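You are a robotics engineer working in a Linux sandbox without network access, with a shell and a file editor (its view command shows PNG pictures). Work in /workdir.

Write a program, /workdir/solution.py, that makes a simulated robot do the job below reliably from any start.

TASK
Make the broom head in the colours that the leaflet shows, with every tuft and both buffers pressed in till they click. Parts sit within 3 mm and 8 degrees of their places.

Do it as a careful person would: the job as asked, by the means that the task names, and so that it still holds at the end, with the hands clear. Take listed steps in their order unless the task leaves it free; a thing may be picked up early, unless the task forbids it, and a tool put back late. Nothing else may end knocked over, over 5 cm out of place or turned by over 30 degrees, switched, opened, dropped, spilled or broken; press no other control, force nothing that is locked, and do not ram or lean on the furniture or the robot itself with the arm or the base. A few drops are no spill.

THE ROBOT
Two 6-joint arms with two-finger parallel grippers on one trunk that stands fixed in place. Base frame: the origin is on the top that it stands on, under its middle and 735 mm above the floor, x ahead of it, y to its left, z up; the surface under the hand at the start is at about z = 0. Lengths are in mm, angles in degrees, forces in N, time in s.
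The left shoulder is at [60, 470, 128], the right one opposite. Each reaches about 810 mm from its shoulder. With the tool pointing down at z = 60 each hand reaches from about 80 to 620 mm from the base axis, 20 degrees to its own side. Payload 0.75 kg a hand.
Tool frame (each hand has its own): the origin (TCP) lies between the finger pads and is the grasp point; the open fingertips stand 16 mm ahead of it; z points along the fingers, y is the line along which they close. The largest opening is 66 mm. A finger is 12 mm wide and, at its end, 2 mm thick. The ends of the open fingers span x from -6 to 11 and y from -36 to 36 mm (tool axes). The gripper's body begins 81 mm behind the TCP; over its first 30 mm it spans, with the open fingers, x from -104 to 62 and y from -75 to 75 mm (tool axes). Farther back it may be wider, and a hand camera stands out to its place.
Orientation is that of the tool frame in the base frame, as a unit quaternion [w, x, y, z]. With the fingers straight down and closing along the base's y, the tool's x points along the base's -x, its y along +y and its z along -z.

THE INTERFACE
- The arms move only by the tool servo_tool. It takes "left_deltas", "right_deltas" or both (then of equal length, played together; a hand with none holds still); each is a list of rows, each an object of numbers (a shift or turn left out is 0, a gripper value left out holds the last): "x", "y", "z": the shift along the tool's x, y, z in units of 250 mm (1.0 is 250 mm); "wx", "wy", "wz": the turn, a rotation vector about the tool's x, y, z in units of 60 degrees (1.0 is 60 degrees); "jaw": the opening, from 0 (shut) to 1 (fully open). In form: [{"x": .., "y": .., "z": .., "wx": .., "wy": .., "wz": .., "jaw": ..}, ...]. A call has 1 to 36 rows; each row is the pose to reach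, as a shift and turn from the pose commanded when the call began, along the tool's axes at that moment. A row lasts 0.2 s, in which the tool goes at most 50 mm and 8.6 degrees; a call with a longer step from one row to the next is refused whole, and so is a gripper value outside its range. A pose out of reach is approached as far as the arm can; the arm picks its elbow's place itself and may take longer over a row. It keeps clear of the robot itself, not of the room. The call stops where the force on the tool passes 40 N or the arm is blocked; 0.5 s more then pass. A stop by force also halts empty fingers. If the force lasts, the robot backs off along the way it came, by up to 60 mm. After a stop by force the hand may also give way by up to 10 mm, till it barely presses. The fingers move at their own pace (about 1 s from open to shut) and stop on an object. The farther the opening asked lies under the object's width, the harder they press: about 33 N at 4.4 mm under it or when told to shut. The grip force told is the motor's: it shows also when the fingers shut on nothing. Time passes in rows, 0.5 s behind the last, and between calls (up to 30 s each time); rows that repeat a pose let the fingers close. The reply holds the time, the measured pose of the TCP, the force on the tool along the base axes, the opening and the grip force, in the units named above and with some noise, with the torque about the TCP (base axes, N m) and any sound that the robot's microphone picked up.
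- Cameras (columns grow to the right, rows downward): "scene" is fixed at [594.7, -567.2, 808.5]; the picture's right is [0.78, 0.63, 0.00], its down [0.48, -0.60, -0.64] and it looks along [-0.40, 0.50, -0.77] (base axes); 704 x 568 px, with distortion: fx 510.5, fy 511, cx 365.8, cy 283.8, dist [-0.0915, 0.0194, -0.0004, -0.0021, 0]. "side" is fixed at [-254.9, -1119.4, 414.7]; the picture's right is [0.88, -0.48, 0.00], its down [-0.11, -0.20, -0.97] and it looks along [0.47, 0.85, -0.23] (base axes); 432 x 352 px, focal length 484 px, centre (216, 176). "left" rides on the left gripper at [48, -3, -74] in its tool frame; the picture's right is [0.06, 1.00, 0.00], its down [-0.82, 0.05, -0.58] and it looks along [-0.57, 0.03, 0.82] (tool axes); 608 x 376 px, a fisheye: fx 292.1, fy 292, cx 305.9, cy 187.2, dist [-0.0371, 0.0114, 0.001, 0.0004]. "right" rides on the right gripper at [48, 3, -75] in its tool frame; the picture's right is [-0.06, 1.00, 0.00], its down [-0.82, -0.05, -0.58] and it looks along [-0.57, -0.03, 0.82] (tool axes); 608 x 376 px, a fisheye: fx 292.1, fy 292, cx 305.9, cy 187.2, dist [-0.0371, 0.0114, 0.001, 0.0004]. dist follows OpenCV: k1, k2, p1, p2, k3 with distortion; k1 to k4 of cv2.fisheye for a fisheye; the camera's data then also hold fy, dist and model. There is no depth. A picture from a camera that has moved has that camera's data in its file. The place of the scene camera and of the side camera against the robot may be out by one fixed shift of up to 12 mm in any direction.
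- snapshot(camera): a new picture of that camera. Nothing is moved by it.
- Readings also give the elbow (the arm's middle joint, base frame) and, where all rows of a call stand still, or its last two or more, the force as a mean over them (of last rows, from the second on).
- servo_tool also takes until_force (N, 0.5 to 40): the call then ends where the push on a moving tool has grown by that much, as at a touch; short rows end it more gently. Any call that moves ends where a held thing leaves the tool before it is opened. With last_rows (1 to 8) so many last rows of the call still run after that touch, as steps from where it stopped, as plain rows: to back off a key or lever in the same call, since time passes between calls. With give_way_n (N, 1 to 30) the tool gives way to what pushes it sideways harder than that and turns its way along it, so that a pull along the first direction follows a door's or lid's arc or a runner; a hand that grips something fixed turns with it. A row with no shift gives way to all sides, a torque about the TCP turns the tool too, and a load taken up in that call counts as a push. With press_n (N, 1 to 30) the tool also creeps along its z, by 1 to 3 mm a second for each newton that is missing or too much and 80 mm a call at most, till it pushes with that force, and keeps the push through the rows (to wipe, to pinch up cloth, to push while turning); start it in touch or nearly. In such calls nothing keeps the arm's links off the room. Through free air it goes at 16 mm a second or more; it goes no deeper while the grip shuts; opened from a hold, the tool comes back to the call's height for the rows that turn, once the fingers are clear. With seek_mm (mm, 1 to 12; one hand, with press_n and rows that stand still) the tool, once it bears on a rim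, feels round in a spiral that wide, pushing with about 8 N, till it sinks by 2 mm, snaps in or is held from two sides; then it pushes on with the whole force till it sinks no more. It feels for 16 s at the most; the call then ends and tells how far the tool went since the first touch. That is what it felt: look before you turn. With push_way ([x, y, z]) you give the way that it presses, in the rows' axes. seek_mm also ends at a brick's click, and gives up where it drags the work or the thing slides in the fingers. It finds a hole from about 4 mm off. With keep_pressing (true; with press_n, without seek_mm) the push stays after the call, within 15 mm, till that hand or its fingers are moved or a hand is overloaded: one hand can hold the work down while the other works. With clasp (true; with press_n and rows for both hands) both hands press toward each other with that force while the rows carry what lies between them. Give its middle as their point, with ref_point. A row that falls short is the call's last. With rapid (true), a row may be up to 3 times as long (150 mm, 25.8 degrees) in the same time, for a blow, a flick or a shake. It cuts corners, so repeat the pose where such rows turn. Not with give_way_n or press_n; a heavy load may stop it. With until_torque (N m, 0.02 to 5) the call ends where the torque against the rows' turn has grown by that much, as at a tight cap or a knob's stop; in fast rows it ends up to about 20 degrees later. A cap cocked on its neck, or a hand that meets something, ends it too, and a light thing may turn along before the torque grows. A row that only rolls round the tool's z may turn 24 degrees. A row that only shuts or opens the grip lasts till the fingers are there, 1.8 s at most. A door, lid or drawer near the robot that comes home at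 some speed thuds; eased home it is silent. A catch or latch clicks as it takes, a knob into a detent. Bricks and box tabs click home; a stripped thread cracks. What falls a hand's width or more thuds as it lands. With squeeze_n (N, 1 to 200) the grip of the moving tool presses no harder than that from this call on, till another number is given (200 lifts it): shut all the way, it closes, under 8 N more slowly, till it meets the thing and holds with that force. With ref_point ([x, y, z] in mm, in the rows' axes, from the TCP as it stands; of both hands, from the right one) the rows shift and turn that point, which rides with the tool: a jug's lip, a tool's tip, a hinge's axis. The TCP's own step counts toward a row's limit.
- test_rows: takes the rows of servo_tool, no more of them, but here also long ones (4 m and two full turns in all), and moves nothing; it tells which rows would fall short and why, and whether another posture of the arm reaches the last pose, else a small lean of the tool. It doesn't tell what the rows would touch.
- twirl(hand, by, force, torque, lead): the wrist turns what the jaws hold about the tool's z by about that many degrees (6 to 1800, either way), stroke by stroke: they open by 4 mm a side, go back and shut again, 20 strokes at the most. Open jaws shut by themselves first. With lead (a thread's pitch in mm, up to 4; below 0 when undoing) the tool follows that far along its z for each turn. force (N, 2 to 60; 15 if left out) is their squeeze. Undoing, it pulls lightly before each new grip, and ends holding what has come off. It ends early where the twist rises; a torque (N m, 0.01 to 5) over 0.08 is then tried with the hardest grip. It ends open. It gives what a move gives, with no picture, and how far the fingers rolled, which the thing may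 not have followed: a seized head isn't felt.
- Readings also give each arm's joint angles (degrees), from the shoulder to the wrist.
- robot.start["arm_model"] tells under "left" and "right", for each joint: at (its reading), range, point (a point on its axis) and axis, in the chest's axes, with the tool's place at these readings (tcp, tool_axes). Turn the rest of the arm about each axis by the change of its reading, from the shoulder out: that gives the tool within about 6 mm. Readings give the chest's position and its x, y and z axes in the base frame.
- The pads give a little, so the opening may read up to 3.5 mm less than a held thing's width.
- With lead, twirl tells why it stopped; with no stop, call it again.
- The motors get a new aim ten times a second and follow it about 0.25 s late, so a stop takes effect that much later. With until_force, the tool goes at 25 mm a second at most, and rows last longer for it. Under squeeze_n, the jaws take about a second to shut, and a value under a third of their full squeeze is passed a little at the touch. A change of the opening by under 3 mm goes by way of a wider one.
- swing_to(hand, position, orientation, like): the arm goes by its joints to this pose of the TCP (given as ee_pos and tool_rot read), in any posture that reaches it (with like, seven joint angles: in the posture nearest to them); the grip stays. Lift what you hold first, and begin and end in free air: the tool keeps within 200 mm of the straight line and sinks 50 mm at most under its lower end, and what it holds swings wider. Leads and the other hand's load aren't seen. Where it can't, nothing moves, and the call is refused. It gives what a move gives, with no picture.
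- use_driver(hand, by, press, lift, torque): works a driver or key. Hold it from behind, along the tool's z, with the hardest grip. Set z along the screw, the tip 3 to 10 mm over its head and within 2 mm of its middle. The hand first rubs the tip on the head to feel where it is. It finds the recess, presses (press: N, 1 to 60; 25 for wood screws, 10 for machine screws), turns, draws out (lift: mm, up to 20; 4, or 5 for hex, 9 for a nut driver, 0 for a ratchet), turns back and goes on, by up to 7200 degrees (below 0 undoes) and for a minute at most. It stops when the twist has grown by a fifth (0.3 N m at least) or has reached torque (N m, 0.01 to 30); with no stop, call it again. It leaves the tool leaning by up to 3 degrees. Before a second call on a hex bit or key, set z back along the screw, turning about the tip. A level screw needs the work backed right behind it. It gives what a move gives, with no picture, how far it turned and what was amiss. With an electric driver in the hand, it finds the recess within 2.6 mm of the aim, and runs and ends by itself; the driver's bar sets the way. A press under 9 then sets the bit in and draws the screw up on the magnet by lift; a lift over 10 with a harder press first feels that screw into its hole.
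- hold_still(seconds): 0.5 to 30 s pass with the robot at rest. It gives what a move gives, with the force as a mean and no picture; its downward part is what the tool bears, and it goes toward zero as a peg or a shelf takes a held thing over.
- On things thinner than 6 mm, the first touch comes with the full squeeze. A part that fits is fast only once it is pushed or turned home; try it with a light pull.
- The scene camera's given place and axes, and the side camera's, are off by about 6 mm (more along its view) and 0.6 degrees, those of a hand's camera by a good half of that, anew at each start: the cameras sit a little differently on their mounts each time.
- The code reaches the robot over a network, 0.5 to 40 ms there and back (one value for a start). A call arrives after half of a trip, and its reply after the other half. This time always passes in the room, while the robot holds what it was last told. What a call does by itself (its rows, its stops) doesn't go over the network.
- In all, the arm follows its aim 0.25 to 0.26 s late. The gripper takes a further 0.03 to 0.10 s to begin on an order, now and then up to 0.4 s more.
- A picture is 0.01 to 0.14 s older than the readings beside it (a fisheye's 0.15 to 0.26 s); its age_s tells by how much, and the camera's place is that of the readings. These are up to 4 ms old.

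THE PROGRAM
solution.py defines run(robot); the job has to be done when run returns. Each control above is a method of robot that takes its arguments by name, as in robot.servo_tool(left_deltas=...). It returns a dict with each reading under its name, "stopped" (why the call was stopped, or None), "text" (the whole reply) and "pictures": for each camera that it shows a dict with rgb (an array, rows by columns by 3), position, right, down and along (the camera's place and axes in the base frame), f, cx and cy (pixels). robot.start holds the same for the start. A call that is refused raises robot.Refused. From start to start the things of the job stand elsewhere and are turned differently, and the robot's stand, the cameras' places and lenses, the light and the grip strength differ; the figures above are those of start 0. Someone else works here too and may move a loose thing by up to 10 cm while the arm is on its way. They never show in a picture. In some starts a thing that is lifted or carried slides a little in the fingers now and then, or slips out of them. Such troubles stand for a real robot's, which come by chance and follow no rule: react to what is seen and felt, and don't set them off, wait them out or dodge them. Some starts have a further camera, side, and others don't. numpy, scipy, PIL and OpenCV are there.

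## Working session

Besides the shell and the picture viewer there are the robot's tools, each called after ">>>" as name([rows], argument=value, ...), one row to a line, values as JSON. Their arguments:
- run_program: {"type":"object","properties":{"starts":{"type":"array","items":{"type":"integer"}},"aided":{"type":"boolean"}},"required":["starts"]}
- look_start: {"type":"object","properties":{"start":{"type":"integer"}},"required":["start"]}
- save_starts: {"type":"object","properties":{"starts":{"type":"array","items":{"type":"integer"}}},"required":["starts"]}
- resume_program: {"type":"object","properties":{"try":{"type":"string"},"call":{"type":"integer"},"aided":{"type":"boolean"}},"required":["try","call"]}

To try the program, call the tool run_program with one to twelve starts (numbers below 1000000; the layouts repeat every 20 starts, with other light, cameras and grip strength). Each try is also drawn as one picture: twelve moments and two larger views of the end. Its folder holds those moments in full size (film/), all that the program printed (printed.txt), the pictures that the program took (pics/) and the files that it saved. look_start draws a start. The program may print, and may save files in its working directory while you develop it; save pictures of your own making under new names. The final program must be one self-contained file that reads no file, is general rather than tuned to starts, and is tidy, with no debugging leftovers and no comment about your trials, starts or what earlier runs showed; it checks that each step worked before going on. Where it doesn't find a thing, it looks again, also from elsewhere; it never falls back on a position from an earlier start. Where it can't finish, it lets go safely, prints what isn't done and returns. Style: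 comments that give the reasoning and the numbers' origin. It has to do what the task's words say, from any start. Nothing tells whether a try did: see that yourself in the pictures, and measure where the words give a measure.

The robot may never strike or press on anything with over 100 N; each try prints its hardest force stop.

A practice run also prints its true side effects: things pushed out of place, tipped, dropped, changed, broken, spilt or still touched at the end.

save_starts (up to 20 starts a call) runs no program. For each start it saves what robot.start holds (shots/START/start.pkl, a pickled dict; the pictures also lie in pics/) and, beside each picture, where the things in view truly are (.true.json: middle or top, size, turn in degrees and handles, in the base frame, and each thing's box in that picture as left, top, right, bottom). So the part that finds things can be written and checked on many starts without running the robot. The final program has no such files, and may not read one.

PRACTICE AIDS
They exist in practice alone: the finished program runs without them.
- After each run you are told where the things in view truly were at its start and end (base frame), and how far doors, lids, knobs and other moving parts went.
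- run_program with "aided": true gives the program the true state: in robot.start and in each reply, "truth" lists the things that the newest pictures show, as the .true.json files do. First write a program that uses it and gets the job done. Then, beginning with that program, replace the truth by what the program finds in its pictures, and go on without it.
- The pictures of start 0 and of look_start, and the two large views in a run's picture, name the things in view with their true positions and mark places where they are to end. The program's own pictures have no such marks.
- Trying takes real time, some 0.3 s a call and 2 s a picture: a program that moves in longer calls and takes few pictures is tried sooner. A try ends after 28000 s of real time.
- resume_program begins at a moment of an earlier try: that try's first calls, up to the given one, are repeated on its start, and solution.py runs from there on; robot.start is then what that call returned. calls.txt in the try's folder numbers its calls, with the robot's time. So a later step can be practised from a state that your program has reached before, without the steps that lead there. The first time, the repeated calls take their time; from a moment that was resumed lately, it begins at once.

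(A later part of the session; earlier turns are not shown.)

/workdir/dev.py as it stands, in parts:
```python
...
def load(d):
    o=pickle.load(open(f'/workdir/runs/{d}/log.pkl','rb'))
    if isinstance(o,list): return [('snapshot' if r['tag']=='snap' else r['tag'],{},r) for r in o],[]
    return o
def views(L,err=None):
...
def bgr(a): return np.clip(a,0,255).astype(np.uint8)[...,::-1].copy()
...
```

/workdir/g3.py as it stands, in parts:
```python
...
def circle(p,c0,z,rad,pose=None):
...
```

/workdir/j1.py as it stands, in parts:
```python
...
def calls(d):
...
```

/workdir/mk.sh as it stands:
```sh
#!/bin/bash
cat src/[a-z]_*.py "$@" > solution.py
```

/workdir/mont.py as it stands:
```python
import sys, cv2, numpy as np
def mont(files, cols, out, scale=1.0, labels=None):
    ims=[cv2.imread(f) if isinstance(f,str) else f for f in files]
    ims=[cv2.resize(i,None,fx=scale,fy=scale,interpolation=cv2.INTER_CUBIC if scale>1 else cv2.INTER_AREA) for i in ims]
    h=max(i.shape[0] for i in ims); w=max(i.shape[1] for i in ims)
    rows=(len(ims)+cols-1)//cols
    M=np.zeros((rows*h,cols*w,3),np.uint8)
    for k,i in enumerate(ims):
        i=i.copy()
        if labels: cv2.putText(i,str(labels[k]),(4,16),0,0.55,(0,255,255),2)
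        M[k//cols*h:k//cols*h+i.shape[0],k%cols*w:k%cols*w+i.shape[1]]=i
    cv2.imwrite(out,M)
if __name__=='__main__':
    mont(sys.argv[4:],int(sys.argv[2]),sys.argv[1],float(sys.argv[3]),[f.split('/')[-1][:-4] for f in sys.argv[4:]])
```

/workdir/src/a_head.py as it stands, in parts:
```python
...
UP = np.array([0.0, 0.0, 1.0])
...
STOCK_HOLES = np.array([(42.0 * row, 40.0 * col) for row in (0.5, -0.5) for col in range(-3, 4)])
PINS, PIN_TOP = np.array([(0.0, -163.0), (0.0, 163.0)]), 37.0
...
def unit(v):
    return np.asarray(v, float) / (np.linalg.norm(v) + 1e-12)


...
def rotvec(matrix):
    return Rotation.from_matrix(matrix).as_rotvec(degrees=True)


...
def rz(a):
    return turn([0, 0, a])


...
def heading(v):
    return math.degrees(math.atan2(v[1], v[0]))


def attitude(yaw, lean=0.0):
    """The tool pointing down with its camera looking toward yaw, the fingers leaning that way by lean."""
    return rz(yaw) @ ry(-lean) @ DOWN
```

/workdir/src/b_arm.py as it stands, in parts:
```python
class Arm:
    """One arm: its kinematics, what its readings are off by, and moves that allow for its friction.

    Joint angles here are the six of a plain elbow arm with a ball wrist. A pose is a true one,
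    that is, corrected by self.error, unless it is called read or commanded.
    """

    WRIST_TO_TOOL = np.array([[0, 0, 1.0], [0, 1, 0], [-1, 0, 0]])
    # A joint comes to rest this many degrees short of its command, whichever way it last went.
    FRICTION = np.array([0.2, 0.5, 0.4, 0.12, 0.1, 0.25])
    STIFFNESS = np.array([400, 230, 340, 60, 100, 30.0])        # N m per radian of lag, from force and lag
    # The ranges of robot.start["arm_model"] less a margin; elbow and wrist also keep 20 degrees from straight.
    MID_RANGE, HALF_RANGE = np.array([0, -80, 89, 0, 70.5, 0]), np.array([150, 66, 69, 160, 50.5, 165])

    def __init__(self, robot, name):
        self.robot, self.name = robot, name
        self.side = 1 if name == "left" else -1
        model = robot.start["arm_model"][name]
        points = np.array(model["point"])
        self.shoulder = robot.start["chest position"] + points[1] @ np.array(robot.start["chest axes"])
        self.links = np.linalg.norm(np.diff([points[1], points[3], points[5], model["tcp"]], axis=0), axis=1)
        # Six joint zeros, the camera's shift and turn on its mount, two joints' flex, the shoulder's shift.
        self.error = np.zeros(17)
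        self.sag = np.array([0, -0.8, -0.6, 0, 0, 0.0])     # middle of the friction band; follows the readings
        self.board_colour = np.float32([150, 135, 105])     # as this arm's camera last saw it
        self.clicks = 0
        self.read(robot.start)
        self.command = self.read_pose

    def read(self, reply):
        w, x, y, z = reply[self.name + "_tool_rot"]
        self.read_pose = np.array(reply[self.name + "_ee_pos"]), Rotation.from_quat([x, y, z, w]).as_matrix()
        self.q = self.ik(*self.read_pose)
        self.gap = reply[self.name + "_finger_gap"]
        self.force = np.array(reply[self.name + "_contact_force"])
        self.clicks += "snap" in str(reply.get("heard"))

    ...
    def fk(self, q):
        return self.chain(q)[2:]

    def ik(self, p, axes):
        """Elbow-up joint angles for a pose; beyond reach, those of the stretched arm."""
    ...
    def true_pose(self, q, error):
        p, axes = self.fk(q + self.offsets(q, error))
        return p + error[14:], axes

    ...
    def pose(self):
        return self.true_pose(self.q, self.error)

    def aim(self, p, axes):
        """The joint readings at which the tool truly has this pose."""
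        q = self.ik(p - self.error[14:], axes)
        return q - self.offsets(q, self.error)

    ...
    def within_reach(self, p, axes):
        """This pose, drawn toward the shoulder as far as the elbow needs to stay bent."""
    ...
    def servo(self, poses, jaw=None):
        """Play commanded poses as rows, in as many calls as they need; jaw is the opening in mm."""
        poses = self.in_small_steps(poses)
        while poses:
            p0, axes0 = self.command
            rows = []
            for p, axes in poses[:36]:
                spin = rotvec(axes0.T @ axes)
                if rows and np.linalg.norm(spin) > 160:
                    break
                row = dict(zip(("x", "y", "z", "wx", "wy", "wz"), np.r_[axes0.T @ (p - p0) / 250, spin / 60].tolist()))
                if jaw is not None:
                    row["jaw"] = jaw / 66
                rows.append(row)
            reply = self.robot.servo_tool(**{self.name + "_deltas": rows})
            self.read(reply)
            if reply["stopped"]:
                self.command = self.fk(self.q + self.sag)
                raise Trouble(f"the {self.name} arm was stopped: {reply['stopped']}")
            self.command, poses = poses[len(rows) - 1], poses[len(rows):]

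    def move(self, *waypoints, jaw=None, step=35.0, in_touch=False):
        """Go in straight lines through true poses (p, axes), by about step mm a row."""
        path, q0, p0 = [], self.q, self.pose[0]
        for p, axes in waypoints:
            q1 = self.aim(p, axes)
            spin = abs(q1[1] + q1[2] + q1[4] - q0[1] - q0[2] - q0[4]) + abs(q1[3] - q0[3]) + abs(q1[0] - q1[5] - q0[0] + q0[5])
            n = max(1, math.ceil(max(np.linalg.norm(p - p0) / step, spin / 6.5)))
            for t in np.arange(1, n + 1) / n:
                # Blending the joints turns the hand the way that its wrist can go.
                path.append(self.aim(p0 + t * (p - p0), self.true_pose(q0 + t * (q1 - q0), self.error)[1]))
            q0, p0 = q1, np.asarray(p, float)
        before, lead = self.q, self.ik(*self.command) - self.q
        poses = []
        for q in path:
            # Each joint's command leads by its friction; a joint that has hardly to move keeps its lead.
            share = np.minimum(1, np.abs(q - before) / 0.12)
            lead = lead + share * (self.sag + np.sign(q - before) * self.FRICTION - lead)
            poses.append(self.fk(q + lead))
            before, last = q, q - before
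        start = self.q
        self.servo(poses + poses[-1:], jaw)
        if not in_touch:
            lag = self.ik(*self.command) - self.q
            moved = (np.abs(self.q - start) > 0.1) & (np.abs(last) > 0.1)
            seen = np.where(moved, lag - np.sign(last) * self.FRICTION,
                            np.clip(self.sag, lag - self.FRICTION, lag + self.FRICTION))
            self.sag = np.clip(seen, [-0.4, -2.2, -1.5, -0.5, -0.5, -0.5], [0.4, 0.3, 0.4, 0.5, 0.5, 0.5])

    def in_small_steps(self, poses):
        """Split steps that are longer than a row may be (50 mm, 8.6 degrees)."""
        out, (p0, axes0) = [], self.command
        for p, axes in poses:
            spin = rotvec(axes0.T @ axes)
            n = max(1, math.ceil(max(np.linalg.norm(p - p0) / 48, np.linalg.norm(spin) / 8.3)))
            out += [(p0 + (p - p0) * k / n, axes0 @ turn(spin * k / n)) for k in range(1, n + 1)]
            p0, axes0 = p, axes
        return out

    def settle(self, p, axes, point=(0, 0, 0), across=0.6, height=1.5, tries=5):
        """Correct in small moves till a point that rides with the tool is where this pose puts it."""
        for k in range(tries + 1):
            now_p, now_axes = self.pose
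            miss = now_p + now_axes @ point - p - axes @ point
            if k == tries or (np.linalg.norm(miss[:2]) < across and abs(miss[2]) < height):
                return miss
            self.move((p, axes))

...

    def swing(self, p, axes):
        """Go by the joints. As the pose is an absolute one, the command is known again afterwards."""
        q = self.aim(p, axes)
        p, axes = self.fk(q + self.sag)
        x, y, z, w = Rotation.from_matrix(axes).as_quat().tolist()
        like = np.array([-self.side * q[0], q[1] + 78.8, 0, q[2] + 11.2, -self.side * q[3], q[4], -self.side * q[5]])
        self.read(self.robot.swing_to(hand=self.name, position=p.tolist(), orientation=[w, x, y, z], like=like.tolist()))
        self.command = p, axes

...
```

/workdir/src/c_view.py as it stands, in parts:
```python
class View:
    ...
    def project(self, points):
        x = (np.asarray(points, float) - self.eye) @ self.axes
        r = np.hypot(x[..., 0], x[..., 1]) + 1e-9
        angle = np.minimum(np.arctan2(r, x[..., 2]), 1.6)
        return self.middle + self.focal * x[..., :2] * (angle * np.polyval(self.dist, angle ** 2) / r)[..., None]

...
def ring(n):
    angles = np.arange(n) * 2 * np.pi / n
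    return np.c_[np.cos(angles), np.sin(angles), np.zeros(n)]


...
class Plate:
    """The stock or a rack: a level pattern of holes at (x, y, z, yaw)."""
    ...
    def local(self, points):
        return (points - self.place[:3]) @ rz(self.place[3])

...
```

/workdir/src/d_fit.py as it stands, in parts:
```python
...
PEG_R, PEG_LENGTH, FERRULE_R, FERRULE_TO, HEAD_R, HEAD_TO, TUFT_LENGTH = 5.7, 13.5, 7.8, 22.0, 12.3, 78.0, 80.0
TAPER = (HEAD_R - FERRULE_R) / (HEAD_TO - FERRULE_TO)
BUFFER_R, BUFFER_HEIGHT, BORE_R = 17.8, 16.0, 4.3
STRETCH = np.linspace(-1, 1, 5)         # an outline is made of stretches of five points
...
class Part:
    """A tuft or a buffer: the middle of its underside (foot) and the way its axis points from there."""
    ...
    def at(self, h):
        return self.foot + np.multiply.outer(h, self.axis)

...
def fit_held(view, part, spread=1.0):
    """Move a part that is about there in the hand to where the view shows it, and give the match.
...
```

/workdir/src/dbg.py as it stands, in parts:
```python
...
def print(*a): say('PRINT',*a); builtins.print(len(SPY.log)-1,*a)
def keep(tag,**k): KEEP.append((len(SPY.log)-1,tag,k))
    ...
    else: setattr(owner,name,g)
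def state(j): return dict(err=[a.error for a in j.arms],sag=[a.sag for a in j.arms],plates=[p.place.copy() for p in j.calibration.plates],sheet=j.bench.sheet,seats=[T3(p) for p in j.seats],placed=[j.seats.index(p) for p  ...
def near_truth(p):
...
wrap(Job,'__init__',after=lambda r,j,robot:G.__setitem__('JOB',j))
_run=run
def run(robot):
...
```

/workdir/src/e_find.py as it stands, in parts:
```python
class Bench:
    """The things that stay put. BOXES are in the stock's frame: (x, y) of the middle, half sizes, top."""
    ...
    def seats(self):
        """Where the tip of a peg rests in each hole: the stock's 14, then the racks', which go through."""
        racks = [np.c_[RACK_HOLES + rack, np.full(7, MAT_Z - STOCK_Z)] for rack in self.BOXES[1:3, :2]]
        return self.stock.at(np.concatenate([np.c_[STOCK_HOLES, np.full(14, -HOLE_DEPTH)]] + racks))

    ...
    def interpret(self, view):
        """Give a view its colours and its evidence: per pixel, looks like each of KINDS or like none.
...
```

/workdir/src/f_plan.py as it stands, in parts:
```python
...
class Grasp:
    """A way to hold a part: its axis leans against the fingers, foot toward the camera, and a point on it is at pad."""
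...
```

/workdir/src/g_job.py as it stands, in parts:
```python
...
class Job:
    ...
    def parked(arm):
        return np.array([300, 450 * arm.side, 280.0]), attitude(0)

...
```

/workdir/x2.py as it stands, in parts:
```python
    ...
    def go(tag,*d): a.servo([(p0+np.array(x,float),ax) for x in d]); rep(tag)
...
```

```bash
cd /workdir && cat > h2.py <<'E'
from dev import *
import sys
def draw(v,p,im,k=1,col=(0,255,0)):
    a=unit(np.cross(p.axis,[1,0,.1])); b=np.cross(p.axis,a)
    for h,r in (((0,PEG_R),(PEG_LENGTH,FERRULE_R),(FERRULE_TO,FERRULE_R),(HEAD_TO,HEAD_R)) if p.is_tuft else ((0,BUFFER_R),(16,BUFFER_R),(16,BORE_R))):
        for u in v.project(p.at(h)+ring(20)@np.array([a,b,p.axis])*r): cv2.circle(im,tuple(((u+.5)*k-.5).round().astype(int).tolist()),1,col,-1)
def dots(v,P,im,k,col):
    for u in v.project(P): cv2.circle(im,tuple(((u+.5)*k-.5).round().astype(int).tolist()),1,col,-1)
def setup(run):
    L,K=load(run); S=[k for k in K if k[1] in('state','stock')][0][2]; arms,V=views(L,S['err'])
    B=Bench(Plate(STOCK_HOLES,S['plates'][0]),list(arms.values())); B.sheet=S['sheet']; return L,K,arms,V,B
if __name__=='__main__':
  ims=[]
  for run in sys.argv[1:]:
    L,K,arms,V,B=setup(run)
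    for i,t,k in K:
        if t in('held',) and k['part'][0]=='buffer' and i<600:
            v=V[i]; im=cv2.resize(bgr(255*(v.rgb/220)**.55),None,fx=2,fy=2,interpolation=cv2.INTER_CUBIC); draw(v,Part(*k['part']),im,2)
            for pin in PINS: dots(v,B.stock.at([*pin,33-36])+ring(12)*3.6,im,2,(0,0,255))
            ims.append(im[230:630,420:820])
  mont(ims[:8],4,'v/a.png')
E
python3 h2.py 010_start0 010_start9 010_start14
```

```text
(no output)
```

View /workdir/v/a.png

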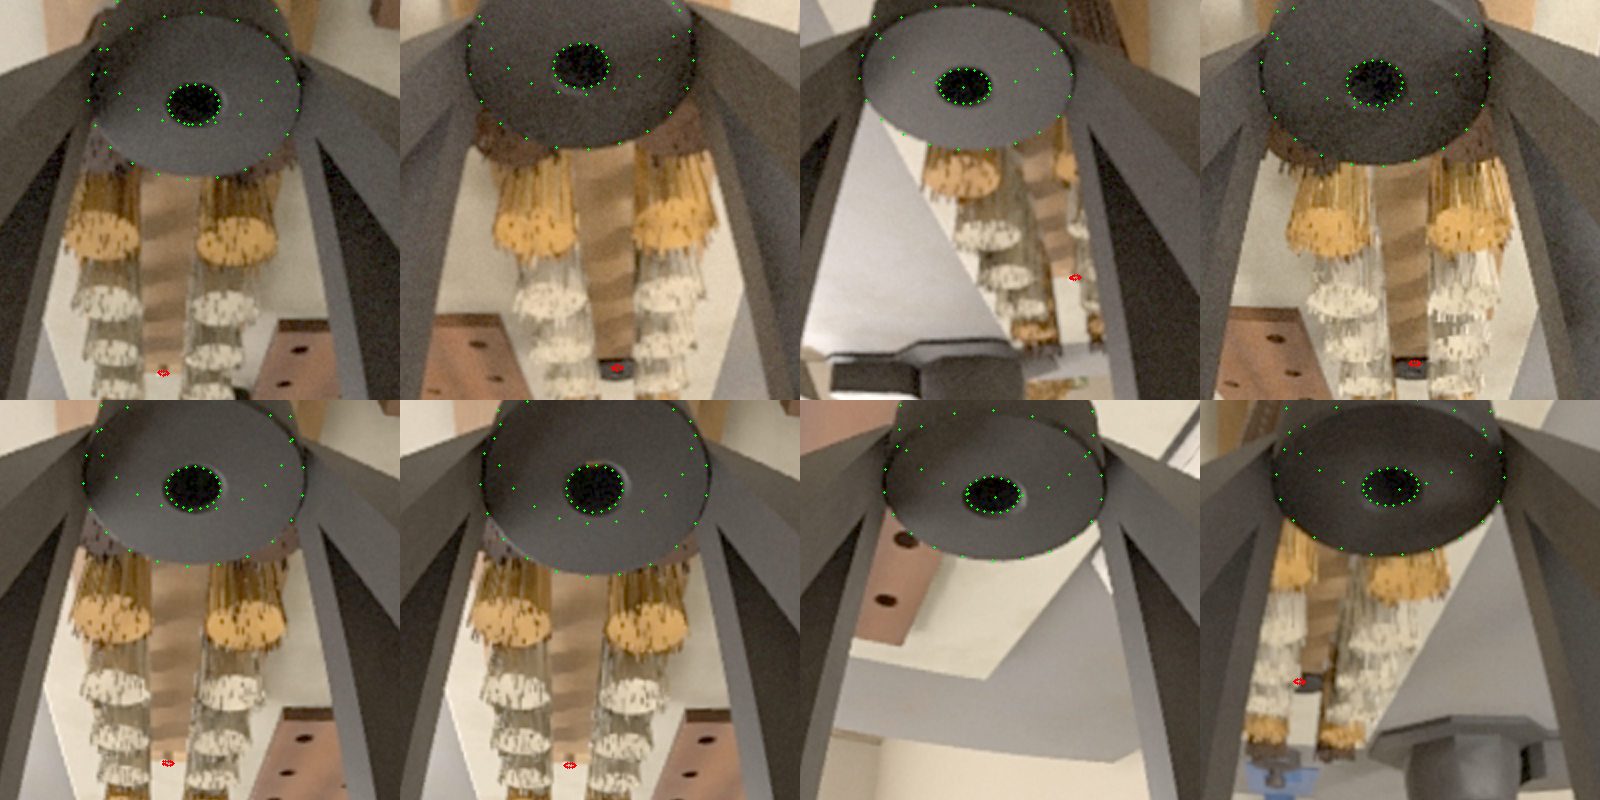

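```bash
cd /workdir && cat > h3.py <<'E'
from h2 import *
import dev
def cases(runs):
  for run in runs:
    L,K,arms,V,B=setup(run)
    # gauge: truth of placed tufts less their seats
    T={}
    for n,k,r in L[:480]:
        for t in r.get('truth') or []:
            if 'tuft' in t['name'] and abs(t['centre'][2]-62)<1.5:
                s=min(range(14),key=lambda j:math.dist(B.seats[j][:2],t['centre'][:2]))
                if math.dist(B.seats[s][:2],t['centre'][:2])<8: T[s]=np.array(t['centre'])-B.seats[s]-[0,0,40]
    S=np.array([B.seats[s] for s in T]); G=np.array(list(T.values()))
    A=np.c_[np.ones(len(S)),S[:,1]]; co=np.linalg.lstsq(A,G,rcond=None)[0]
    print(run,'gauge',co[0],co[1]*100,'rms',(G-A@co).std(0))
    for i,t,k in K:
        if t=='held' and i<600:
            v=B.interpret(V[i]); p=Part(*k['part']); c=p.at(p.length/2)
            tr=min([t for t in L[i][2]['truth'] if p.kind in t['name']],key=lambda t:math.dist(t['centre'],c))
            if abs(B.stock.local(c)[0])<40 and v.tool[0][2]<165: yield run,i,v,Part(*k['prior']),np.array(tr['centre'])-co[0]-co[1]*c[1],tr
if __name__=='__main__':
  C=list(cases(['010_start0','010_start9','010_start14'])); out={}
  for run,i,v,prior,c,tr in C:
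    p=Part(prior.kind,prior.foot,prior.axis); fit_held(v,p); d=c-p.at(p.length/2)
    x=unit(v.tool[1][:,0]*[1,1,0]); out.setdefault((p.kind,),[]).append([d@x,d@v.tool[1][:,1],d[2]]); out.setdefault((run,v.arm.name,p.is_tuft),[]).append([d@x,d@v.tool[1][:,1],d[2]])
  for k,d in out.items(): print(k,len(d),np.mean(d,0),np.std(d,0))
  print(tr)
E
python3 h3.py; sed -i 's/BUFFER_R, BUFFER_HEIGHT, BORE_R = 17.8, 16.0, 4.3/BUFFER_R, BUFFER_HEIGHT, BORE_R = 17.45, 16.0, 4.2/' src/*.py; python3 h3.py | grep -E "buffer|False"
```

```text
010_start0 gauge [-3.14 -1.38  0.  ] [ 0.43 -0.01  0.  ] rms [0.   0.09 0.  ]
010_start9 gauge [-3.03  1.48  0.  ] [-0.65  0.    0.  ] rms [0.   0.14 0.  ]
010_start14 gauge [2.29 1.   0.  ] [-0.11  0.    0.  ] rms [0.   0.02 0.  ]
('cream',) 21 [-0.51  0.03  0.42] [1.77 0.78 1.92]
('010_start0', 'left', True) 9 [-1.42  0.6  -0.46] [1.45 0.53 1.33]
('010_start0', 'right', True) 7 [ 0.02 -0.86  1.49] [1.11 0.44 1.16]
('golden',) 12 [ 0.3  -0.32  1.1 ] [1.03 0.45 1.37]
('dark',) 13 [-0.18 -0.29  0.75] [1.   0.98 1.17]
('buffer',) 8 [1.57 0.1  1.7 ] [0.83 0.93 0.77]
('010_start0', 'left', False) 1 [0.57 1.19 1.25] [0. 0. 0.]
('010_start0', 'right', False) 1 [ 1.31 -0.52  2.6 ] [0. 0. 0.]
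('010_start9', 'left', True) 8 [ 0.41 -0.17  1.86] [1.76 0.37 1.75]
('010_start9', 'right', True) 7 [-0.55  0.17 -0.09] [0.66 0.35 1.71]
('010_start9', 'left', False) 1 [ 2.11 -0.34  1.57] [0. 0. 0.]
('010_start9', 'right', False) 1 [0.1  0.84 0.65] [0. 0. 0.]
('010_start14', 'left', True) 9 [0.32 0.26 0.43] [1.28 0.41 1.13]
('010_start14', 'right', True) 6 [ 0.12 -1.42  1.24] [0.99 0.41 0.99]
('010_start14', 'left', False) 2 [1.82 0.93 1.11] [0.05 0.26 0.06]
('010_start14', 'right', False) 2 [ 2.43 -1.13  2.64] [0.48 0.07 0.25]
{'name': 'rubber buffer', 'centre': [259.0, -101.0, 127.0], 'size': [36.0, 34.0, 16.0], 'yaw': -145.0, 'tilt': 13, 'foot_top_z': [115.0, 139.0]}
('buffer',) 8 [0.86 0.06 0.89] [0.83 0.92 0.76]
('010_start0', 'left', False) 1 [0.01 1.12 0.5 ] [0. 0. 0.]
('010_start0', 'right', False) 1 [ 0.55 -0.66  1.47] [0. 0. 0.]
('010_start9', 'left', False) 1 [ 1.34 -0.31  0.82] [0. 0. 0.]
('010_start9', 'right', False) 1 [-0.75  0.77 -0.46] [0. 0. 0.]
('010_start14', 'left', False) 2 [1.23 0.93 0.55] [0.11 0.14 0.38]
('010_start14', 'right', False) 2 [ 1.63 -1.16  1.83] [0.43 0.03 0.19]
{'name': 'rubber buffer', 'centre': [259.0, -101.0, 127.0], 'size': [36.0, 34.0, 16.0], 'yaw': -145.0, 'tilt': 13, 'foot_top_z': [115.0, 139.0]}
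```

```bash
cd /workdir && cat > j5.py <<'E'
from dev import *
import j1
np.set_printoptions(precision=2,linewidth=220,floatmode='fixed',sign=' ')
for run in ['010_start0','010_start9','010_start14']+['009_start%d'%s for s in (1,2,3,5,8,11)]:
    C=j1.calls(run)
    for h in ('left','right'):
        D=[]
        for c in C:
            if c['h']==h and c['rows'] is not None and len(c['rows'])>2 and not c['stopped'] and c['i']<480:
                last=c['rows'][-1]-c['rows'][-3]; q=c['q']
                z=128-305.9*math.sin(math.radians(q[1]))-300*math.sin(math.radians(q[1]+q[2]))-200
                if z<110: continue
                D.append(np.r_[c['c']-q,last,q])
        D=np.array(D); lag,last,q=D[:,:6],D[:,6:12],D[:,12:]
        l3=np.cos(np.radians(q[:,1]+q[:,2])); l2=np.cos(np.radians(q[:,1])); s=''
        for j,lev in ((0,None),(1,l2),(2,None),(3,None),(4,None),(5,None)):
            m=np.abs(last[:,j])>.15; sg=np.sign(last[m,j]); A=np.c_[np.ones(m.sum()),sg] if lev is None else np.c_[np.ones(m.sum()),sg,lev[m]-.4]
            co=np.linalg.lstsq(A,lag[m,j],rcond=None)[0]; s+=' q%d%s~%.2f'%(j+1,co,(lag[m,j]-A@co).std())
        print(run[4:],h[0],len(D),s)
E
python3 j5.py
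```

```text
start0 l 59  q1[-0.05  0.25]~0.13 q2[-0.94  0.66 -0.93]~0.18 q3[-0.65  0.44]~0.26 q4[-0.00  0.11]~0.19 q5[-0.04  0.11]~0.21 q6[-0.11  0.31]~0.18
start0 r 51  q1[ 0.03  0.28]~0.12 q2[-0.92  0.67 -1.35]~0.24 q3[-0.61  0.43]~0.43 q4[ 0.01  0.15]~0.13 q5[-0.01  0.11]~0.26 q6[ 0.05  0.36]~0.14
start9 l 59  q1[-0.01  0.30]~0.13 q2[-0.89  0.59 -1.10]~0.14 q3[-0.69  0.49]~0.16 q4[-0.08  0.16]~0.16 q5[ 0.02  0.12]~0.16 q6[-0.01  0.30]~0.17
start9 r 58  q1[ 0.06  0.31]~0.12 q2[-0.98  0.61 -1.53]~0.21 q3[-0.55  0.44]~0.21 q4[-0.03  0.10]~0.17 q5[-0.10  0.08]~0.23 q6[ 0.11  0.29]~0.19
start14 l 61  q1[-0.06  0.23]~0.09 q2[-0.83  0.57 -0.87]~0.18 q3[-0.74  0.42]~0.30 q4[-0.05  0.16]~0.19 q5[ 0.03  0.12]~0.22 q6[-0.03  0.27]~0.22
start14 r 45  q1[ 0.06  0.35]~0.13 q2[-0.90  0.71 -1.28]~0.20 q3[-0.59  0.54]~0.31 q4[ 0.06  0.17]~0.19 q5[-0.13  0.15]~0.21 q6[ 0.11  0.42]~0.20
start1 l 21  q1[-0.01  0.28]~0.14 q2[-0.77  0.71 -0.84]~0.25 q3[-0.63  0.66]~0.36 q4[-0.03  0.16]~0.15 q5[-0.08  0.25]~0.20 q6[-0.02  0.34]~0.13
start1 r 21  q1[ 0.05  0.28]~0.11 q2[-0.93  0.77 -1.65]~0.25 q3[-0.57  0.57]~0.44 q4[ 0.01  0.24]~0.14 q5[-0.00  0.21]~0.19 q6[ 0.07  0.39]~0.16
start2 l 21  q1[ 0.05  0.26]~0.14 q2[-0.81  0.73 -1.26]~0.18 q3[-0.74  0.72]~0.26 q4[-0.03  0.19]~0.15 q5[-0.02  0.16]~0.22 q6[-0.03  0.49]~0.19
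start2 r 21  q1[ 0.03  0.24]~0.17 q2[-0.84  0.67 -0.91]~0.18 q3[-0.63  0.71]~0.22 q4[ 0.06  0.17]~0.16 q5[-0.06  0.18]~0.15 q6[ 0.10  0.41]~0.18
start3 l 21  q1[ 0.03  0.28]~0.14 q2[-0.91  0.64 -1.41]~0.31 q3[-0.52  0.49]~0.39 q4[-0.06  0.18]~0.15 q5[-0.11  0.18]~0.21 q6[-0.01  0.35]~0.15
start3 r 21  q1[ 0.03  0.17]~0.14 q2[-0.81  0.73 -0.92]~0.24 q3[-0.65  0.63]~0.43 q4[ 0.06  0.16]~0.17 q5[-0.07  0.22]~0.28 q6[ 0.13  0.41]~0.22
start5 l 21  q1[-0.04  0.18]~0.17 q2[-0.75  0.71 -1.28]~0.27 q3[-0.77  0.69]~0.42 q4[-0.02  0.16]~0.15 q5[-0.00  0.22]~0.26 q6[-0.11  0.42]~0.26
start5 r 21  q1[-0.03  0.31]~0.13 q2[-0.87  0.76 -1.41]~0.17 q3[-0.49  0.57]~0.27 q4[-0.01  0.22]~0.15 q5[-0.11  0.22]~0.24 q6[ 0.01  0.37]~0.14
start8 l 21  q1[ 0.03  0.29]~0.16 q2[-0.89  0.70 -1.20]~0.26 q3[-0.59  0.74]~0.32 q4[-0.06  0.26]~0.15 q5[-0.02  0.21]~0.23 q6[-0.01  0.36]~0.16
start8 r 21  q1[ 0.02  0.23]~0.12 q2[-0.75  0.78 -1.45]~0.23 q3[-0.75  0.63]~0.39 q4[-0.01  0.19]~0.15 q5[ 0.07  0.24]~0.20 q6[ 0.08  0.43]~0.14
start11 l 21  q1[-0.02  0.33]~0.17 q2[-0.72  0.83 -1.20]~0.24 q3[-0.77  0.76]~0.38 q4[-0.01  0.21]~0.16 q5[ 0.02  0.27]~0.29 q6[-0.08  0.38]~0.25
start11 r 21  q1[-0.01  0.35]~0.16 q2[-0.75  0.78 -1.19]~0.29 q3[-0.81  0.88]~0.41 q4[ 0.06  0.19]~0.19 q5[ 0.02  0.26]~0.28 q6[ 0.09  0.41]~0.19
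```

```bash
cd /workdir && cp -r src src_v1 && python3 - <<'E'
import re
s=open('src/b_arm.py').read()
s=s.replace("FRICTION = np.array([0.2, 0.5, 0.4, 0.12, 0.1, 0.25])","FRICTION = np.array([0.28, 0.65, 0.5, 0.15, 0.15, 0.35])")
s=s.replace("        self.sag = np.array([0, -0.8, -0.6, 0, 0, 0.0])     # middle of the friction band; follows the readings\n","")
s=s.replace('''    def aim(self, p, axes):''','''    def where(self, point):
        """The place of a point that rides with the tool."""
        p, axes = self.pose
        return p + axes @ point

    def levers(self, q, point):
        """How far such a point goes for a degree of each joint, as columns."""
        places = [p + axes @ point for p, axes in map(self.fk, q + 0.01 * np.eye(7, 6))]
        return (np.array(places[:6]) - places[6]).T / 0.01

    @staticmethod
    def sag(q):
        """Command less angle in the middle of each joint's friction: the arm's weight draws it down."""
        return np.array([0, -0.4 - 1.2 * math.cos(math.radians(q[1])), -0.65, 0, 0, 0])

    def aim(self, p, axes):''')
s=s.replace("self.command = self.fk(self.q + self.sag)\n","self.command = self.read_pose\n")
a=s.index("    def move(self"); b=s.index("    def in_small_steps")
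s=s[:a]+'''    def move(self, *waypoints, jaw=None, step=35.0):
        """Go in straight lines through true poses (p, axes), by about step mm a row."""
        path, q0, p0 = [], self.q, self.pose[0]
        for p, axes in waypoints:
            q1 = self.aim(p, axes)
            spin = abs(q1[1] + q1[2] + q1[4] - q0[1] - q0[2] - q0[4]) + abs(q1[3] - q0[3]) + abs(q1[0] - q1[5] - q0[0] + q0[5])
            n = max(1, math.ceil(max(np.linalg.norm(p - p0) / step, spin / 6.5)))
            for t in np.arange(1, n + 1) / n:
                # Blending the joints turns the hand the way that its wrist can go.
                path.append(self.aim(p0 + t * (p - p0), self.true_pose(q0 + t * (q1 - q0), self.error)[1]))
            q0, p0 = q1, np.asarray(p, float)
        before, lead = self.q, self.ik(*self.command) - self.q - self.sag(self.q)
        poses = []
        for q in path:
            # Each joint's command leads by its friction; a joint that has hardly to move keeps its lead.
            share = np.minimum(1, np.abs(q - before) / 0.12)
            lead = np.clip(lead + share * (np.sign(q - before) * self.FRICTION - lead), -self.FRICTION, self.FRICTION)
            poses.append(self.fk(q + self.sag(q) + lead))
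            before = q
        self.servo(poses + poses[-1:], jaw)

'''+s[b:]
a=s.index("    def settle(self"); b=s.index("    def swing")
s=s[:a]+'''    def bends(self, q, point, shift):
        """The turns of the elbow and of the wrist's two bends that shift a point of the tool by so much."""
        return np.r_[0, 0, np.linalg.solve(self.levers(q, point)[:, 2:5], shift), 0]

    def hover(self, p, axes, point, height):
        """Come straight down to where lower() starts from, if it is to pass this pose after height mm."""
        q = self.aim(p, axes)
        start = self.true_pose(q + self.bends(q, point, height * UP), self.error)
        self.move(self.within_reach(np.r_[p[:2], max(self.pose[0][2], start[0][2])], axes), start, step=12)

    def lower(self, point, goal, free=0.0):
        """Take a point of the tool down to goal by steps, till it is there, sticks or clicks; gives the height left.

        Friction leaves the first two joints a slack of 5 to 12 mm at the tool, so they stay as they
        are. Each step is commanded from where the joints are, which bounds the push at a touch. Till
        free mm over the goal nothing can be touched, and what the steps miss by is learnt.
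        """
        trim, stalls, clicks = np.zeros(6), 0, self.clicks
        for _ in range(30):
            now = self.where(point)
            left = now[2] - goal[2]
            if left < 0.8 or stalls == 3 or self.clicks > clicks:
                break
            by = self.bends(self.q, point, np.r_[(goal - now)[:2], -min(left, 2.5) - 0.8 * stalls])
            moving = np.abs(by) > 0.07
            lead = np.where(moving, self.sag(self.q) + np.sign(by) * self.FRICTION + trim, self.ik(*self.command) - self.q)
            aim = self.q + by
            self.servo([self.fk(aim + lead)])
            if left > free + 2.5:
                trim += 0.5 * moving * (aim - self.q)
            stalls = stalls + 1 if now[2] - self.where(point)[2] < 0.7 else 0
        return self.where(point)[2] - goal[2]

    def grip(self, opening):
        self.servo([self.command] * 3, opening)

    def push(self, point, force):
        """Stay here, and bear down with a point of the tool by so many N, as far as friction lets it be known.

        A command that only lay deeper would also push sideways, as the joints give unequally.
        """
        torques = -force * np.degrees(self.levers(self.q, point)[2]) / 1000
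        self.servo([self.fk(self.q + self.sag(self.q) + np.degrees(torques / self.STIFFNESS))] * 2)

'''+s[b:]
s=s.replace("p, axes = self.fk(q + self.sag)","p, axes = self.fk(q + self.sag(q))")
open('src/b_arm.py','w').write(s)
E
cat > src/spy.py <<'E'
E
python3 - <<'E'
s=open('/workdir/src/dbg.py').read()
a=s.index("def state(j)"); b=s.index("_run=run")
open('/workdir/src/spy.py','w').write(s[:a]+s[b:])
E
cat > x3.py <<'E'

def run(robot):
    arms=[Arm(robot,'left'),Arm(robot,'right')]
    for a in arms: a.swing(*Job.parked(a))
    rng=np.random.default_rng(int(robot.start['left_ee_pos'][0]*10)); foot=Grasp('cream',14,(2.5,0,0),70).held.foot
    for a in arms:
        for k in range(9):
            goal=np.array([rng.uniform(190,280),a.side*rng.uniform(-60,170),62.]); ax=attitude(heading(goal-a.shoulder)+rng.uniform(-50,50),14); p=goal-ax@foot
            a.move((np.r_[p[:2],200]+rng.uniform(-40,40,3)*[1,1,0],ax),(np.r_[p[:2],200],ax),(np.r_[p[:2],180],ax))
            a.hover(p+7*UP,ax,foot,21); T=[a.where(foot)-goal]; sv=a.servo
            def servo(*x): sv(*x); T.append(a.where(foot)-goal)
            a.servo=servo; a.lower(foot,goal,14); a.servo=sv
            R=rz(heading(goal-a.shoulder))
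            keep('t',T=np.array(T)@R,q=a.q,tilt=rotvec(a.pose[1]@ax.T)@R)
            a.move((np.r_[p[:2],200],ax))
        a.swing(*Job.parked(a))
E
./mk.sh x3.py src/spy.py
```

```text
(no output)
```

>>> run_program(starts=[0,9,14])

```text
start 0: the program ran to its end; ended at 253 s after 266 calls; force stops 0; side effects: none; picture: runs/013_start0/film.png
truly, at the start (base frame, mm): cream tuft middle [442.0, 222.0, 52.0], turned -105.0 degrees; cream tuft middle [431.0, 50.0, 52.0], turned -146.0 degrees; cream tuft middle [492.0, -181.0, 52.0], turned 169.0 degrees; cream tuft middle [389.0, 356.0, 52.0], turned -37.0 degrees; cream tuft middle [277.0, 340.0, 52.0], turned -142.0 degrees; cream tuft middle [489.0, 203.0, 52.0], turned -110.0 degrees; golden tuft middle [475.0, -134.0, 52.0], turned 113.0 degrees; golden tuft middle [426.0, -136.0, 52.0], turned 140.0 degrees; golden tuft middle [291.0, -349.0, 52.0], turned -60.0 degrees; golden tuft middle [508.0, -299.0, 52.0], turned -86.0 degrees; dark brown tuft middle [419.0, 3.0, 52.0], turned 23.0 degrees; dark brown tuft middle [422.0, -411.0, 52.0], turned 90.0 degrees; dark brown tuft middle [336.0, -424.0, 52.0], turned -122.0 degrees; dark brown tuft middle [322.0, 185.0, 52.0], turned -77.0 degrees; rubber buffer middle [288.0, 245.0, 20.0], turned -88.0 degrees; rubber buffer middle [316.0, -281.0, 20.0], turned 147.0 degrees
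truly, at the end (base frame, mm): cream tuft middle [442.0, 222.0, 52.0], turned -105.0 degrees; cream tuft middle [431.0, 50.0, 52.0], turned -146.0 degrees; cream tuft middle [492.0, -181.0, 52.0], turned 169.0 degrees; cream tuft middle [389.0, 356.0, 52.0], turned -37.0 degrees; cream tuft middle [277.0, 340.0, 52.0], turned -142.0 degrees; cream tuft middle [489.0, 203.0, 52.0], turned -110.0 degrees; golden tuft middle [475.0, -134.0, 52.0], turned 113.0 degrees; golden tuft middle [426.0, -136.0, 52.0], turned 140.0 degrees; golden tuft middle [291.0, -349.0, 52.0], turned -60.0 degrees; golden tuft middle [508.0, -299.0, 52.0], turned -86.0 degrees; dark brown tuft middle [419.0, 3.0, 52.0], turned 23.0 degrees; dark brown tuft middle [422.0, -411.0, 52.0], turned 90.0 degrees; dark brown tuft middle [336.0, -424.0, 52.0], turned -122.0 degrees; dark brown tuft middle [322.0, 185.0, 52.0], turned -77.0 degrees; rubber buffer middle [288.0, 245.0, 20.0], turned -88.0 degrees; rubber buffer middle [316.0, -281.0, 20.0], turned 147.0 degrees

start 9: the program ran to its end; ended at 271 s after 277 calls; force stops 0; side effects: none; picture: runs/013_start9/film.png
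truly, at the start (base frame, mm): cream tuft middle [452.0, 340.0, 52.0], turned -78.0 degrees; cream tuft middle [361.0, 122.0, 52.0], turned 134.0 degrees; cream tuft middle [228.0, -289.0, 52.0], turned 108.0 degrees; cream tuft middle [400.0, 395.0, 52.0], turned -144.0 degrees; cream tuft middle [391.0, 336.0, 52.0], turned -155.0 degrees; cream tuft middle [408.0, -68.0, 52.0], turned -6.0 degrees; golden tuft middle [279.0, 15.0, 52.0], turned -84.0 degrees; golden tuft middle [276.0, -153.0, 52.0], turned 132.0 degrees; golden tuft middle [424.0, -225.0, 52.0], turned 25.0 degrees; golden tuft middle [223.0, -220.0, 52.0], turned -64.0 degrees; dark brown tuft middle [415.0, 151.0, 52.0], turned 148.0 degrees; dark brown tuft middle [278.0, -268.0, 52.0], turned 126.0 degrees; dark brown tuft middle [418.0, -176.0, 52.0], turned -169.0 degrees; dark brown tuft middle [434.0, 77.0, 52.0], turned 123.0 degrees; rubber buffer middle [342.0, 16.0, 20.0], turned 40.0 degrees; rubber buffer middle [429.0, 19.0, 20.0], turned -80.0 degrees
truly, at the end (base frame, mm): cream tuft middle [452.0, 340.0, 52.0], turned -78.0 degrees; cream tuft middle [361.0, 122.0, 52.0], turned 134.0 degrees; cream tuft middle [228.0, -289.0, 52.0], turned 108.0 degrees; cream tuft middle [400.0, 395.0, 52.0], turned -144.0 degrees; cream tuft middle [391.0, 336.0, 52.0], turned -155.0 degrees; cream tuft middle [408.0, -68.0, 52.0], turned -6.0 degrees; golden tuft middle [279.0, 15.0, 52.0], turned -84.0 degrees; golden tuft middle [276.0, -153.0, 52.0], turned 132.0 degrees; golden tuft middle [424.0, -225.0, 52.0], turned 25.0 degrees; golden tuft middle [223.0, -220.0, 52.0], turned -64.0 degrees; dark brown tuft middle [415.0, 151.0, 52.0], turned 148.0 degrees; dark brown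 tuft middle [278.0, -268.0, 52.0], turned 126.0 degrees; dark brown tuft middle [418.0, -176.0, 52.0], turned -169.0 degrees; dark brown tuft middle [434.0, 77.0, 52.0], turned 123.0 degrees; rubber buffer middle [342.0, 16.0, 20.0], turned 40.0 degrees; rubber buffer middle [429.0, 19.0, 20.0], turned -80.0 degrees

start 14: the program ran to its end; ended at 257 s after 273 calls; force stops 0; side effects: none; picture: runs/013_start14/film.png
truly, at the start (base frame, mm): cream tuft middle [330.0, 71.0, 52.0], turned -76.0 degrees; cream tuft middle [456.0, 285.0, 52.0], turned -85.0 degrees; cream tuft middle [459.0, -315.0, 52.0], turned -56.0 degrees; cream tuft middle [401.0, 448.0, 52.0], turned -60.0 degrees; cream tuft middle [456.0, 224.0, 52.0], turned -18.0 degrees; cream tuft middle [344.0, 476.0, 40.0], turned 80.0 degrees; golden tuft middle [341.0, -15.0, 52.0], turned -82.0 degrees; golden tuft middle [433.0, 169.0, 52.0], turned 173.0 degrees; golden tuft middle [289.0, -148.0, 52.0], turned 149.0 degrees; golden tuft middle [463.0, -161.0, 52.0], turned -102.0 degrees; dark brown tuft middle [406.0, 24.0, 52.0], turned 121.0 degrees; dark brown tuft middle [276.0, -219.0, 52.0], turned -97.0 degrees; dark brown tuft middle [308.0, -322.0, 52.0], turned 41.0 degrees; dark brown tuft middle [292.0, 277.0, 52.0], turned 50.0 degrees; rubber buffer middle [430.0, 87.0, 20.0], turned -153.0 degrees; rubber buffer middle [330.0, 142.0, 20.0], turned -98.0 degrees
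truly, at the end (base frame, mm): cream tuft middle [330.0, 71.0, 52.0], turned -76.0 degrees; cream tuft middle [456.0, 285.0, 52.0], turned -85.0 degrees; cream tuft middle [459.0, -315.0, 52.0], turned -56.0 degrees; cream tuft middle [401.0, 448.0, 52.0], turned -60.0 degrees; cream tuft middle [456.0, 224.0, 52.0], turned -18.0 degrees; cream tuft middle [344.0, 476.0, 40.0], turned 80.0 degrees; golden tuft middle [341.0, -15.0, 52.0], turned -82.0 degrees; golden tuft middle [433.0, 169.0, 52.0], turned 173.0 degrees; golden tuft middle [289.0, -148.0, 52.0], turned 149.0 degrees; golden tuft middle [463.0, -161.0, 52.0], turned -102.0 degrees; dark brown tuft middle [406.0, 24.0, 52.0], turned 121.0 degrees; dark brown tuft middle [276.0, -219.0, 52.0], turned -97.0 degrees; dark brown tuft middle [308.0, -322.0, 52.0], turned 41.0 degrees; dark brown tuft middle [292.0, 277.0, 52.0], turned 50.0 degrees; rubber buffer middle [430.0, 87.0, 20.0], turned -153.0 degrees; rubber buffer middle [330.0, 142.0, 20.0], turned -98.0 degrees
```

```bash
cd /workdir && cat > j6.py <<'E'
from dev import *
import sys
np.set_printoptions(precision=1,linewidth=220,floatmode='fixed',sign=' ')
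A=[];S=[];TI=[];n=0
for run in sys.argv[1:]:
    L,K=load(run)
    for i,t,k in K:
        T=k['T']; A+=[x for x in T if 9<x[2]<16]; S+=list(-np.diff(T[:,2])[:-1]); TI.append(k['tilt']); n+=1
        if n<10 or T[-1,2]>1: print('r',T[:,0],'\nt',T[:,1],'\nz',T[:,2],k['q'].round(),k['tilt'],'\n')
A=np.array(A); np.set_printoptions(precision=2); print(len(A),A.mean(0),A.std(0),np.percentile(np.hypot(A[:,0],A[:,1]),[50,90,99,100]),'steps',np.percentile(S,[0,2,10,50,90,100]),'tilt',np.abs(TI).max(0))
E
python3 j6.py 013_start0 013_start9 013_start14
```

```text
r [-1.6 -1.1 -0.4  0.1 -0.4 -0.3 -0.2 -0.1  0.2  0.5 -0.2 -0.3 -0.4] 
t [ 1.0 -1.1 -0.5 -0.4 -0.4 -0.5 -0.6 -0.3 -0.1 -0.1 -0.1 -0.2  1.0] 
z [ 28.8  22.9  19.3  16.8  14.0  12.3  11.0   9.8   8.0   7.7   5.9   5.4   0.6] [-69.0 -60.0  72.0   4.0  64.0 -16.0] [ 0.1  0.1  0.0] 

r [-1.5 -0.6 -0.4 -0.6  0.2 -0.4  0.1  0.0  0.1  0.7  0.5  1.2  0.5 -0.1  0.6  0.4  0.3] 
t [ 0.7  0.5  0.3  0.1  0.0 -0.2 -0.2 -0.1  0.5  0.4  0.3  0.4  0.3  0.2 -2.3 -1.4 -1.4] 
z [ 26.4  20.9  19.7  14.9  13.1  11.5  10.8  10.5   8.8   6.9   6.6   6.5   4.8   3.5   1.0   0.8   0.6] [-72.0 -56.0  67.0   6.0  67.0 -28.0] [-0.6 -0.0  0.5] 

r [-1.7 -1.1  0.5  0.4 -0.1 -0.1 -0.7 -0.9 -0.5 -0.3 -0.4] 
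t [ 0.8  0.8  1.0  1.1 -1.9 -0.7 -0.0  0.4  0.4  0.4  0.2] 
z [27.7 25.0 22.0 19.7 17.0 13.7 10.6  6.7  3.9  2.1 -1.8] [-65.0 -70.0  88.0 -12.0  64.0  55.0] [-0.1 -0.0  0.2] 

r [-1.1 -0.6 -0.3  0.1 -0.0 -0.1 -1.0 -1.2 -0.6  0.3 -0.2 -0.7  0.1] 
t [-0.1 -0.2 -0.1  0.0  0.4  0.3  0.2 -1.2 -0.8 -0.3 -0.5 -0.2 -0.4] 
z [ 30.1  27.5  25.4  22.8  20.9  19.0  16.2  11.4   8.3   6.5   4.1   1.8   0.8] [-72.0 -48.0  53.0  -3.0  70.0  12.0] [-0.2 -0.5 -0.2] 

r [-1.0 -0.3 -0.2 -0.4 -0.4 -0.2 -0.9 -0.4  0.3  0.0 -0.3 -0.2] 
t [ 0.9 -0.9 -0.7 -0.8  1.7 -1.2  0.6 -0.1 -0.2 -0.7 -0.9 -0.8] 
z [26.9 25.4 22.3 19.5 17.0 14.0 11.5  8.7  6.6  3.8  1.2 -0.1] [-65.0 -86.0 107.0   1.0  55.0  -3.0] [ 0.0  0.2  0.0] 

r [-2.1 -0.3 -0.3 -0.2 -0.7 -0.6 -1.0 -1.4 -1.1 -0.6 -0.3 -0.4] 
t [ 0.5 -0.5  1.9  1.2  0.3  0.4  0.4 -1.0 -0.9 -0.5 -0.2 -0.2] 
z [ 26.4  23.2  21.2  17.2  13.5  11.1   9.7   6.9   4.6   2.1   0.9   0.7] [-57.0 -73.0  91.0  -4.0  58.0  13.0] [-0.3 -0.0 -0.0] 

r [-1.6 -1.0 -0.4 -0.5 -0.5 -0.4 -1.3 -0.3 -0.7  0.2 -1.0 -0.7 -0.7 -0.8] 
t [ 0.6 -0.7 -0.7  0.7 -1.0  0.6  0.4  0.2  0.5  0.2 -0.2  0.0 -0.1  0.2] 
z [ 28.6  24.3  21.8  19.2  14.1  12.5   8.5   6.9   5.4   4.5   2.5   1.1   0.9   0.2] [-74.0 -57.0  69.0   2.0  65.0  -6.0] [ 0.4  0.1 -0.0] 

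r [-1.8 -0.8 -0.6 -0.6  0.2  0.5  0.5  0.2  0.3  0.6 -0.2] 
t [ 0.1  0.2 -1.8  0.7 -0.2 -0.2  0.4  0.3  0.3  0.2  0.4] 
z [26.4 24.3 22.2 17.1 13.2 10.5  7.8  4.6  2.4  1.4 -0.1] [-67.0 -46.0  50.0  -1.0  72.0   3.0] [-0.0 -0.3 -0.1] 

r [-2.2 -1.3 -0.4  0.0  0.8  0.4 -0.6  0.3 -0.1 -1.2 -0.4 -0.4] 
t [ 0.4 -0.2  0.7  0.2  0.4  0.2 -0.4  0.3  0.4 -0.7 -0.1 -0.1] 
z [ 27.0  22.0  21.3  18.1  16.2  13.7  10.4   7.8   6.4   2.9   1.0   0.7] [-56.0 -68.0  85.0 -12.0  64.0  52.0] [-0.3  0.0  0.1] 

r [-1.1 -0.6  0.4 -0.4 -0.0 -0.1  0.7  0.3  0.5  0.5  0.8  0.5 -0.1  0.1  0.4  0.3] 
t [ 1.4  0.4  0.7  0.7  0.3  0.2  0.3  0.1  0.3  0.4  0.4  0.5  0.4  0.5  0.5  0.4] 
z [ 26.6  23.5  22.5  18.3  15.1  13.1  12.5  10.2   9.2   7.5   7.0   4.7   3.2   2.6   2.0   2.0] [-65.0 -45.0  48.0 -11.0  78.0  54.0] [-0.2 -0.5  0.3] 

r [-1.0 -1.8  0.5  0.7  1.1 -0.2 -0.2 -0.3 -0.4  0.5] 
t [-1.1  0.3  0.4  0.5  0.6 -0.3 -0.9 -0.9 -0.8 -0.6] 
z [ 27.6  26.6  23.6  21.9  19.5  14.3  12.2  11.8  11.8  11.9] [ 73.0 -43.0  43.0  -8.0  78.0  36.0] [-0.2 -0.3 -0.4] 

r [-2.2 -1.4 -1.0 -0.1  0.1  0.4  0.7  1.4  1.2  1.0  0.9  1.8  2.5  0.4  1.2  1.1  1.0  1.0  1.7] 
t [-1.1 -0.8  0.1  0.1 -0.0  0.3  0.9  0.2 -0.1 -0.1 -0.1 -0.7 -0.3  0.8  0.3 -0.1 -0.1 -0.1 -0.4] 
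z [ 27.6  22.6  18.9  16.3  15.5  13.3  12.1  11.5  10.0   9.0   8.5   7.5   6.2   4.1   3.2   2.4   2.2   2.1   2.1] [ 68.0 -60.0  73.0   8.0  65.0 -33.0] [ 0.1 -0.3 -0.1] 

168 [ 0.05 -0.07 12.38] [ 0.45  0.56  1.92] [ 0.55  1.08  1.75  2.57] steps [-0.00  0.20  0.90  2.21  3.89  6.60] tilt [ 0.59  0.54  0.52]
```

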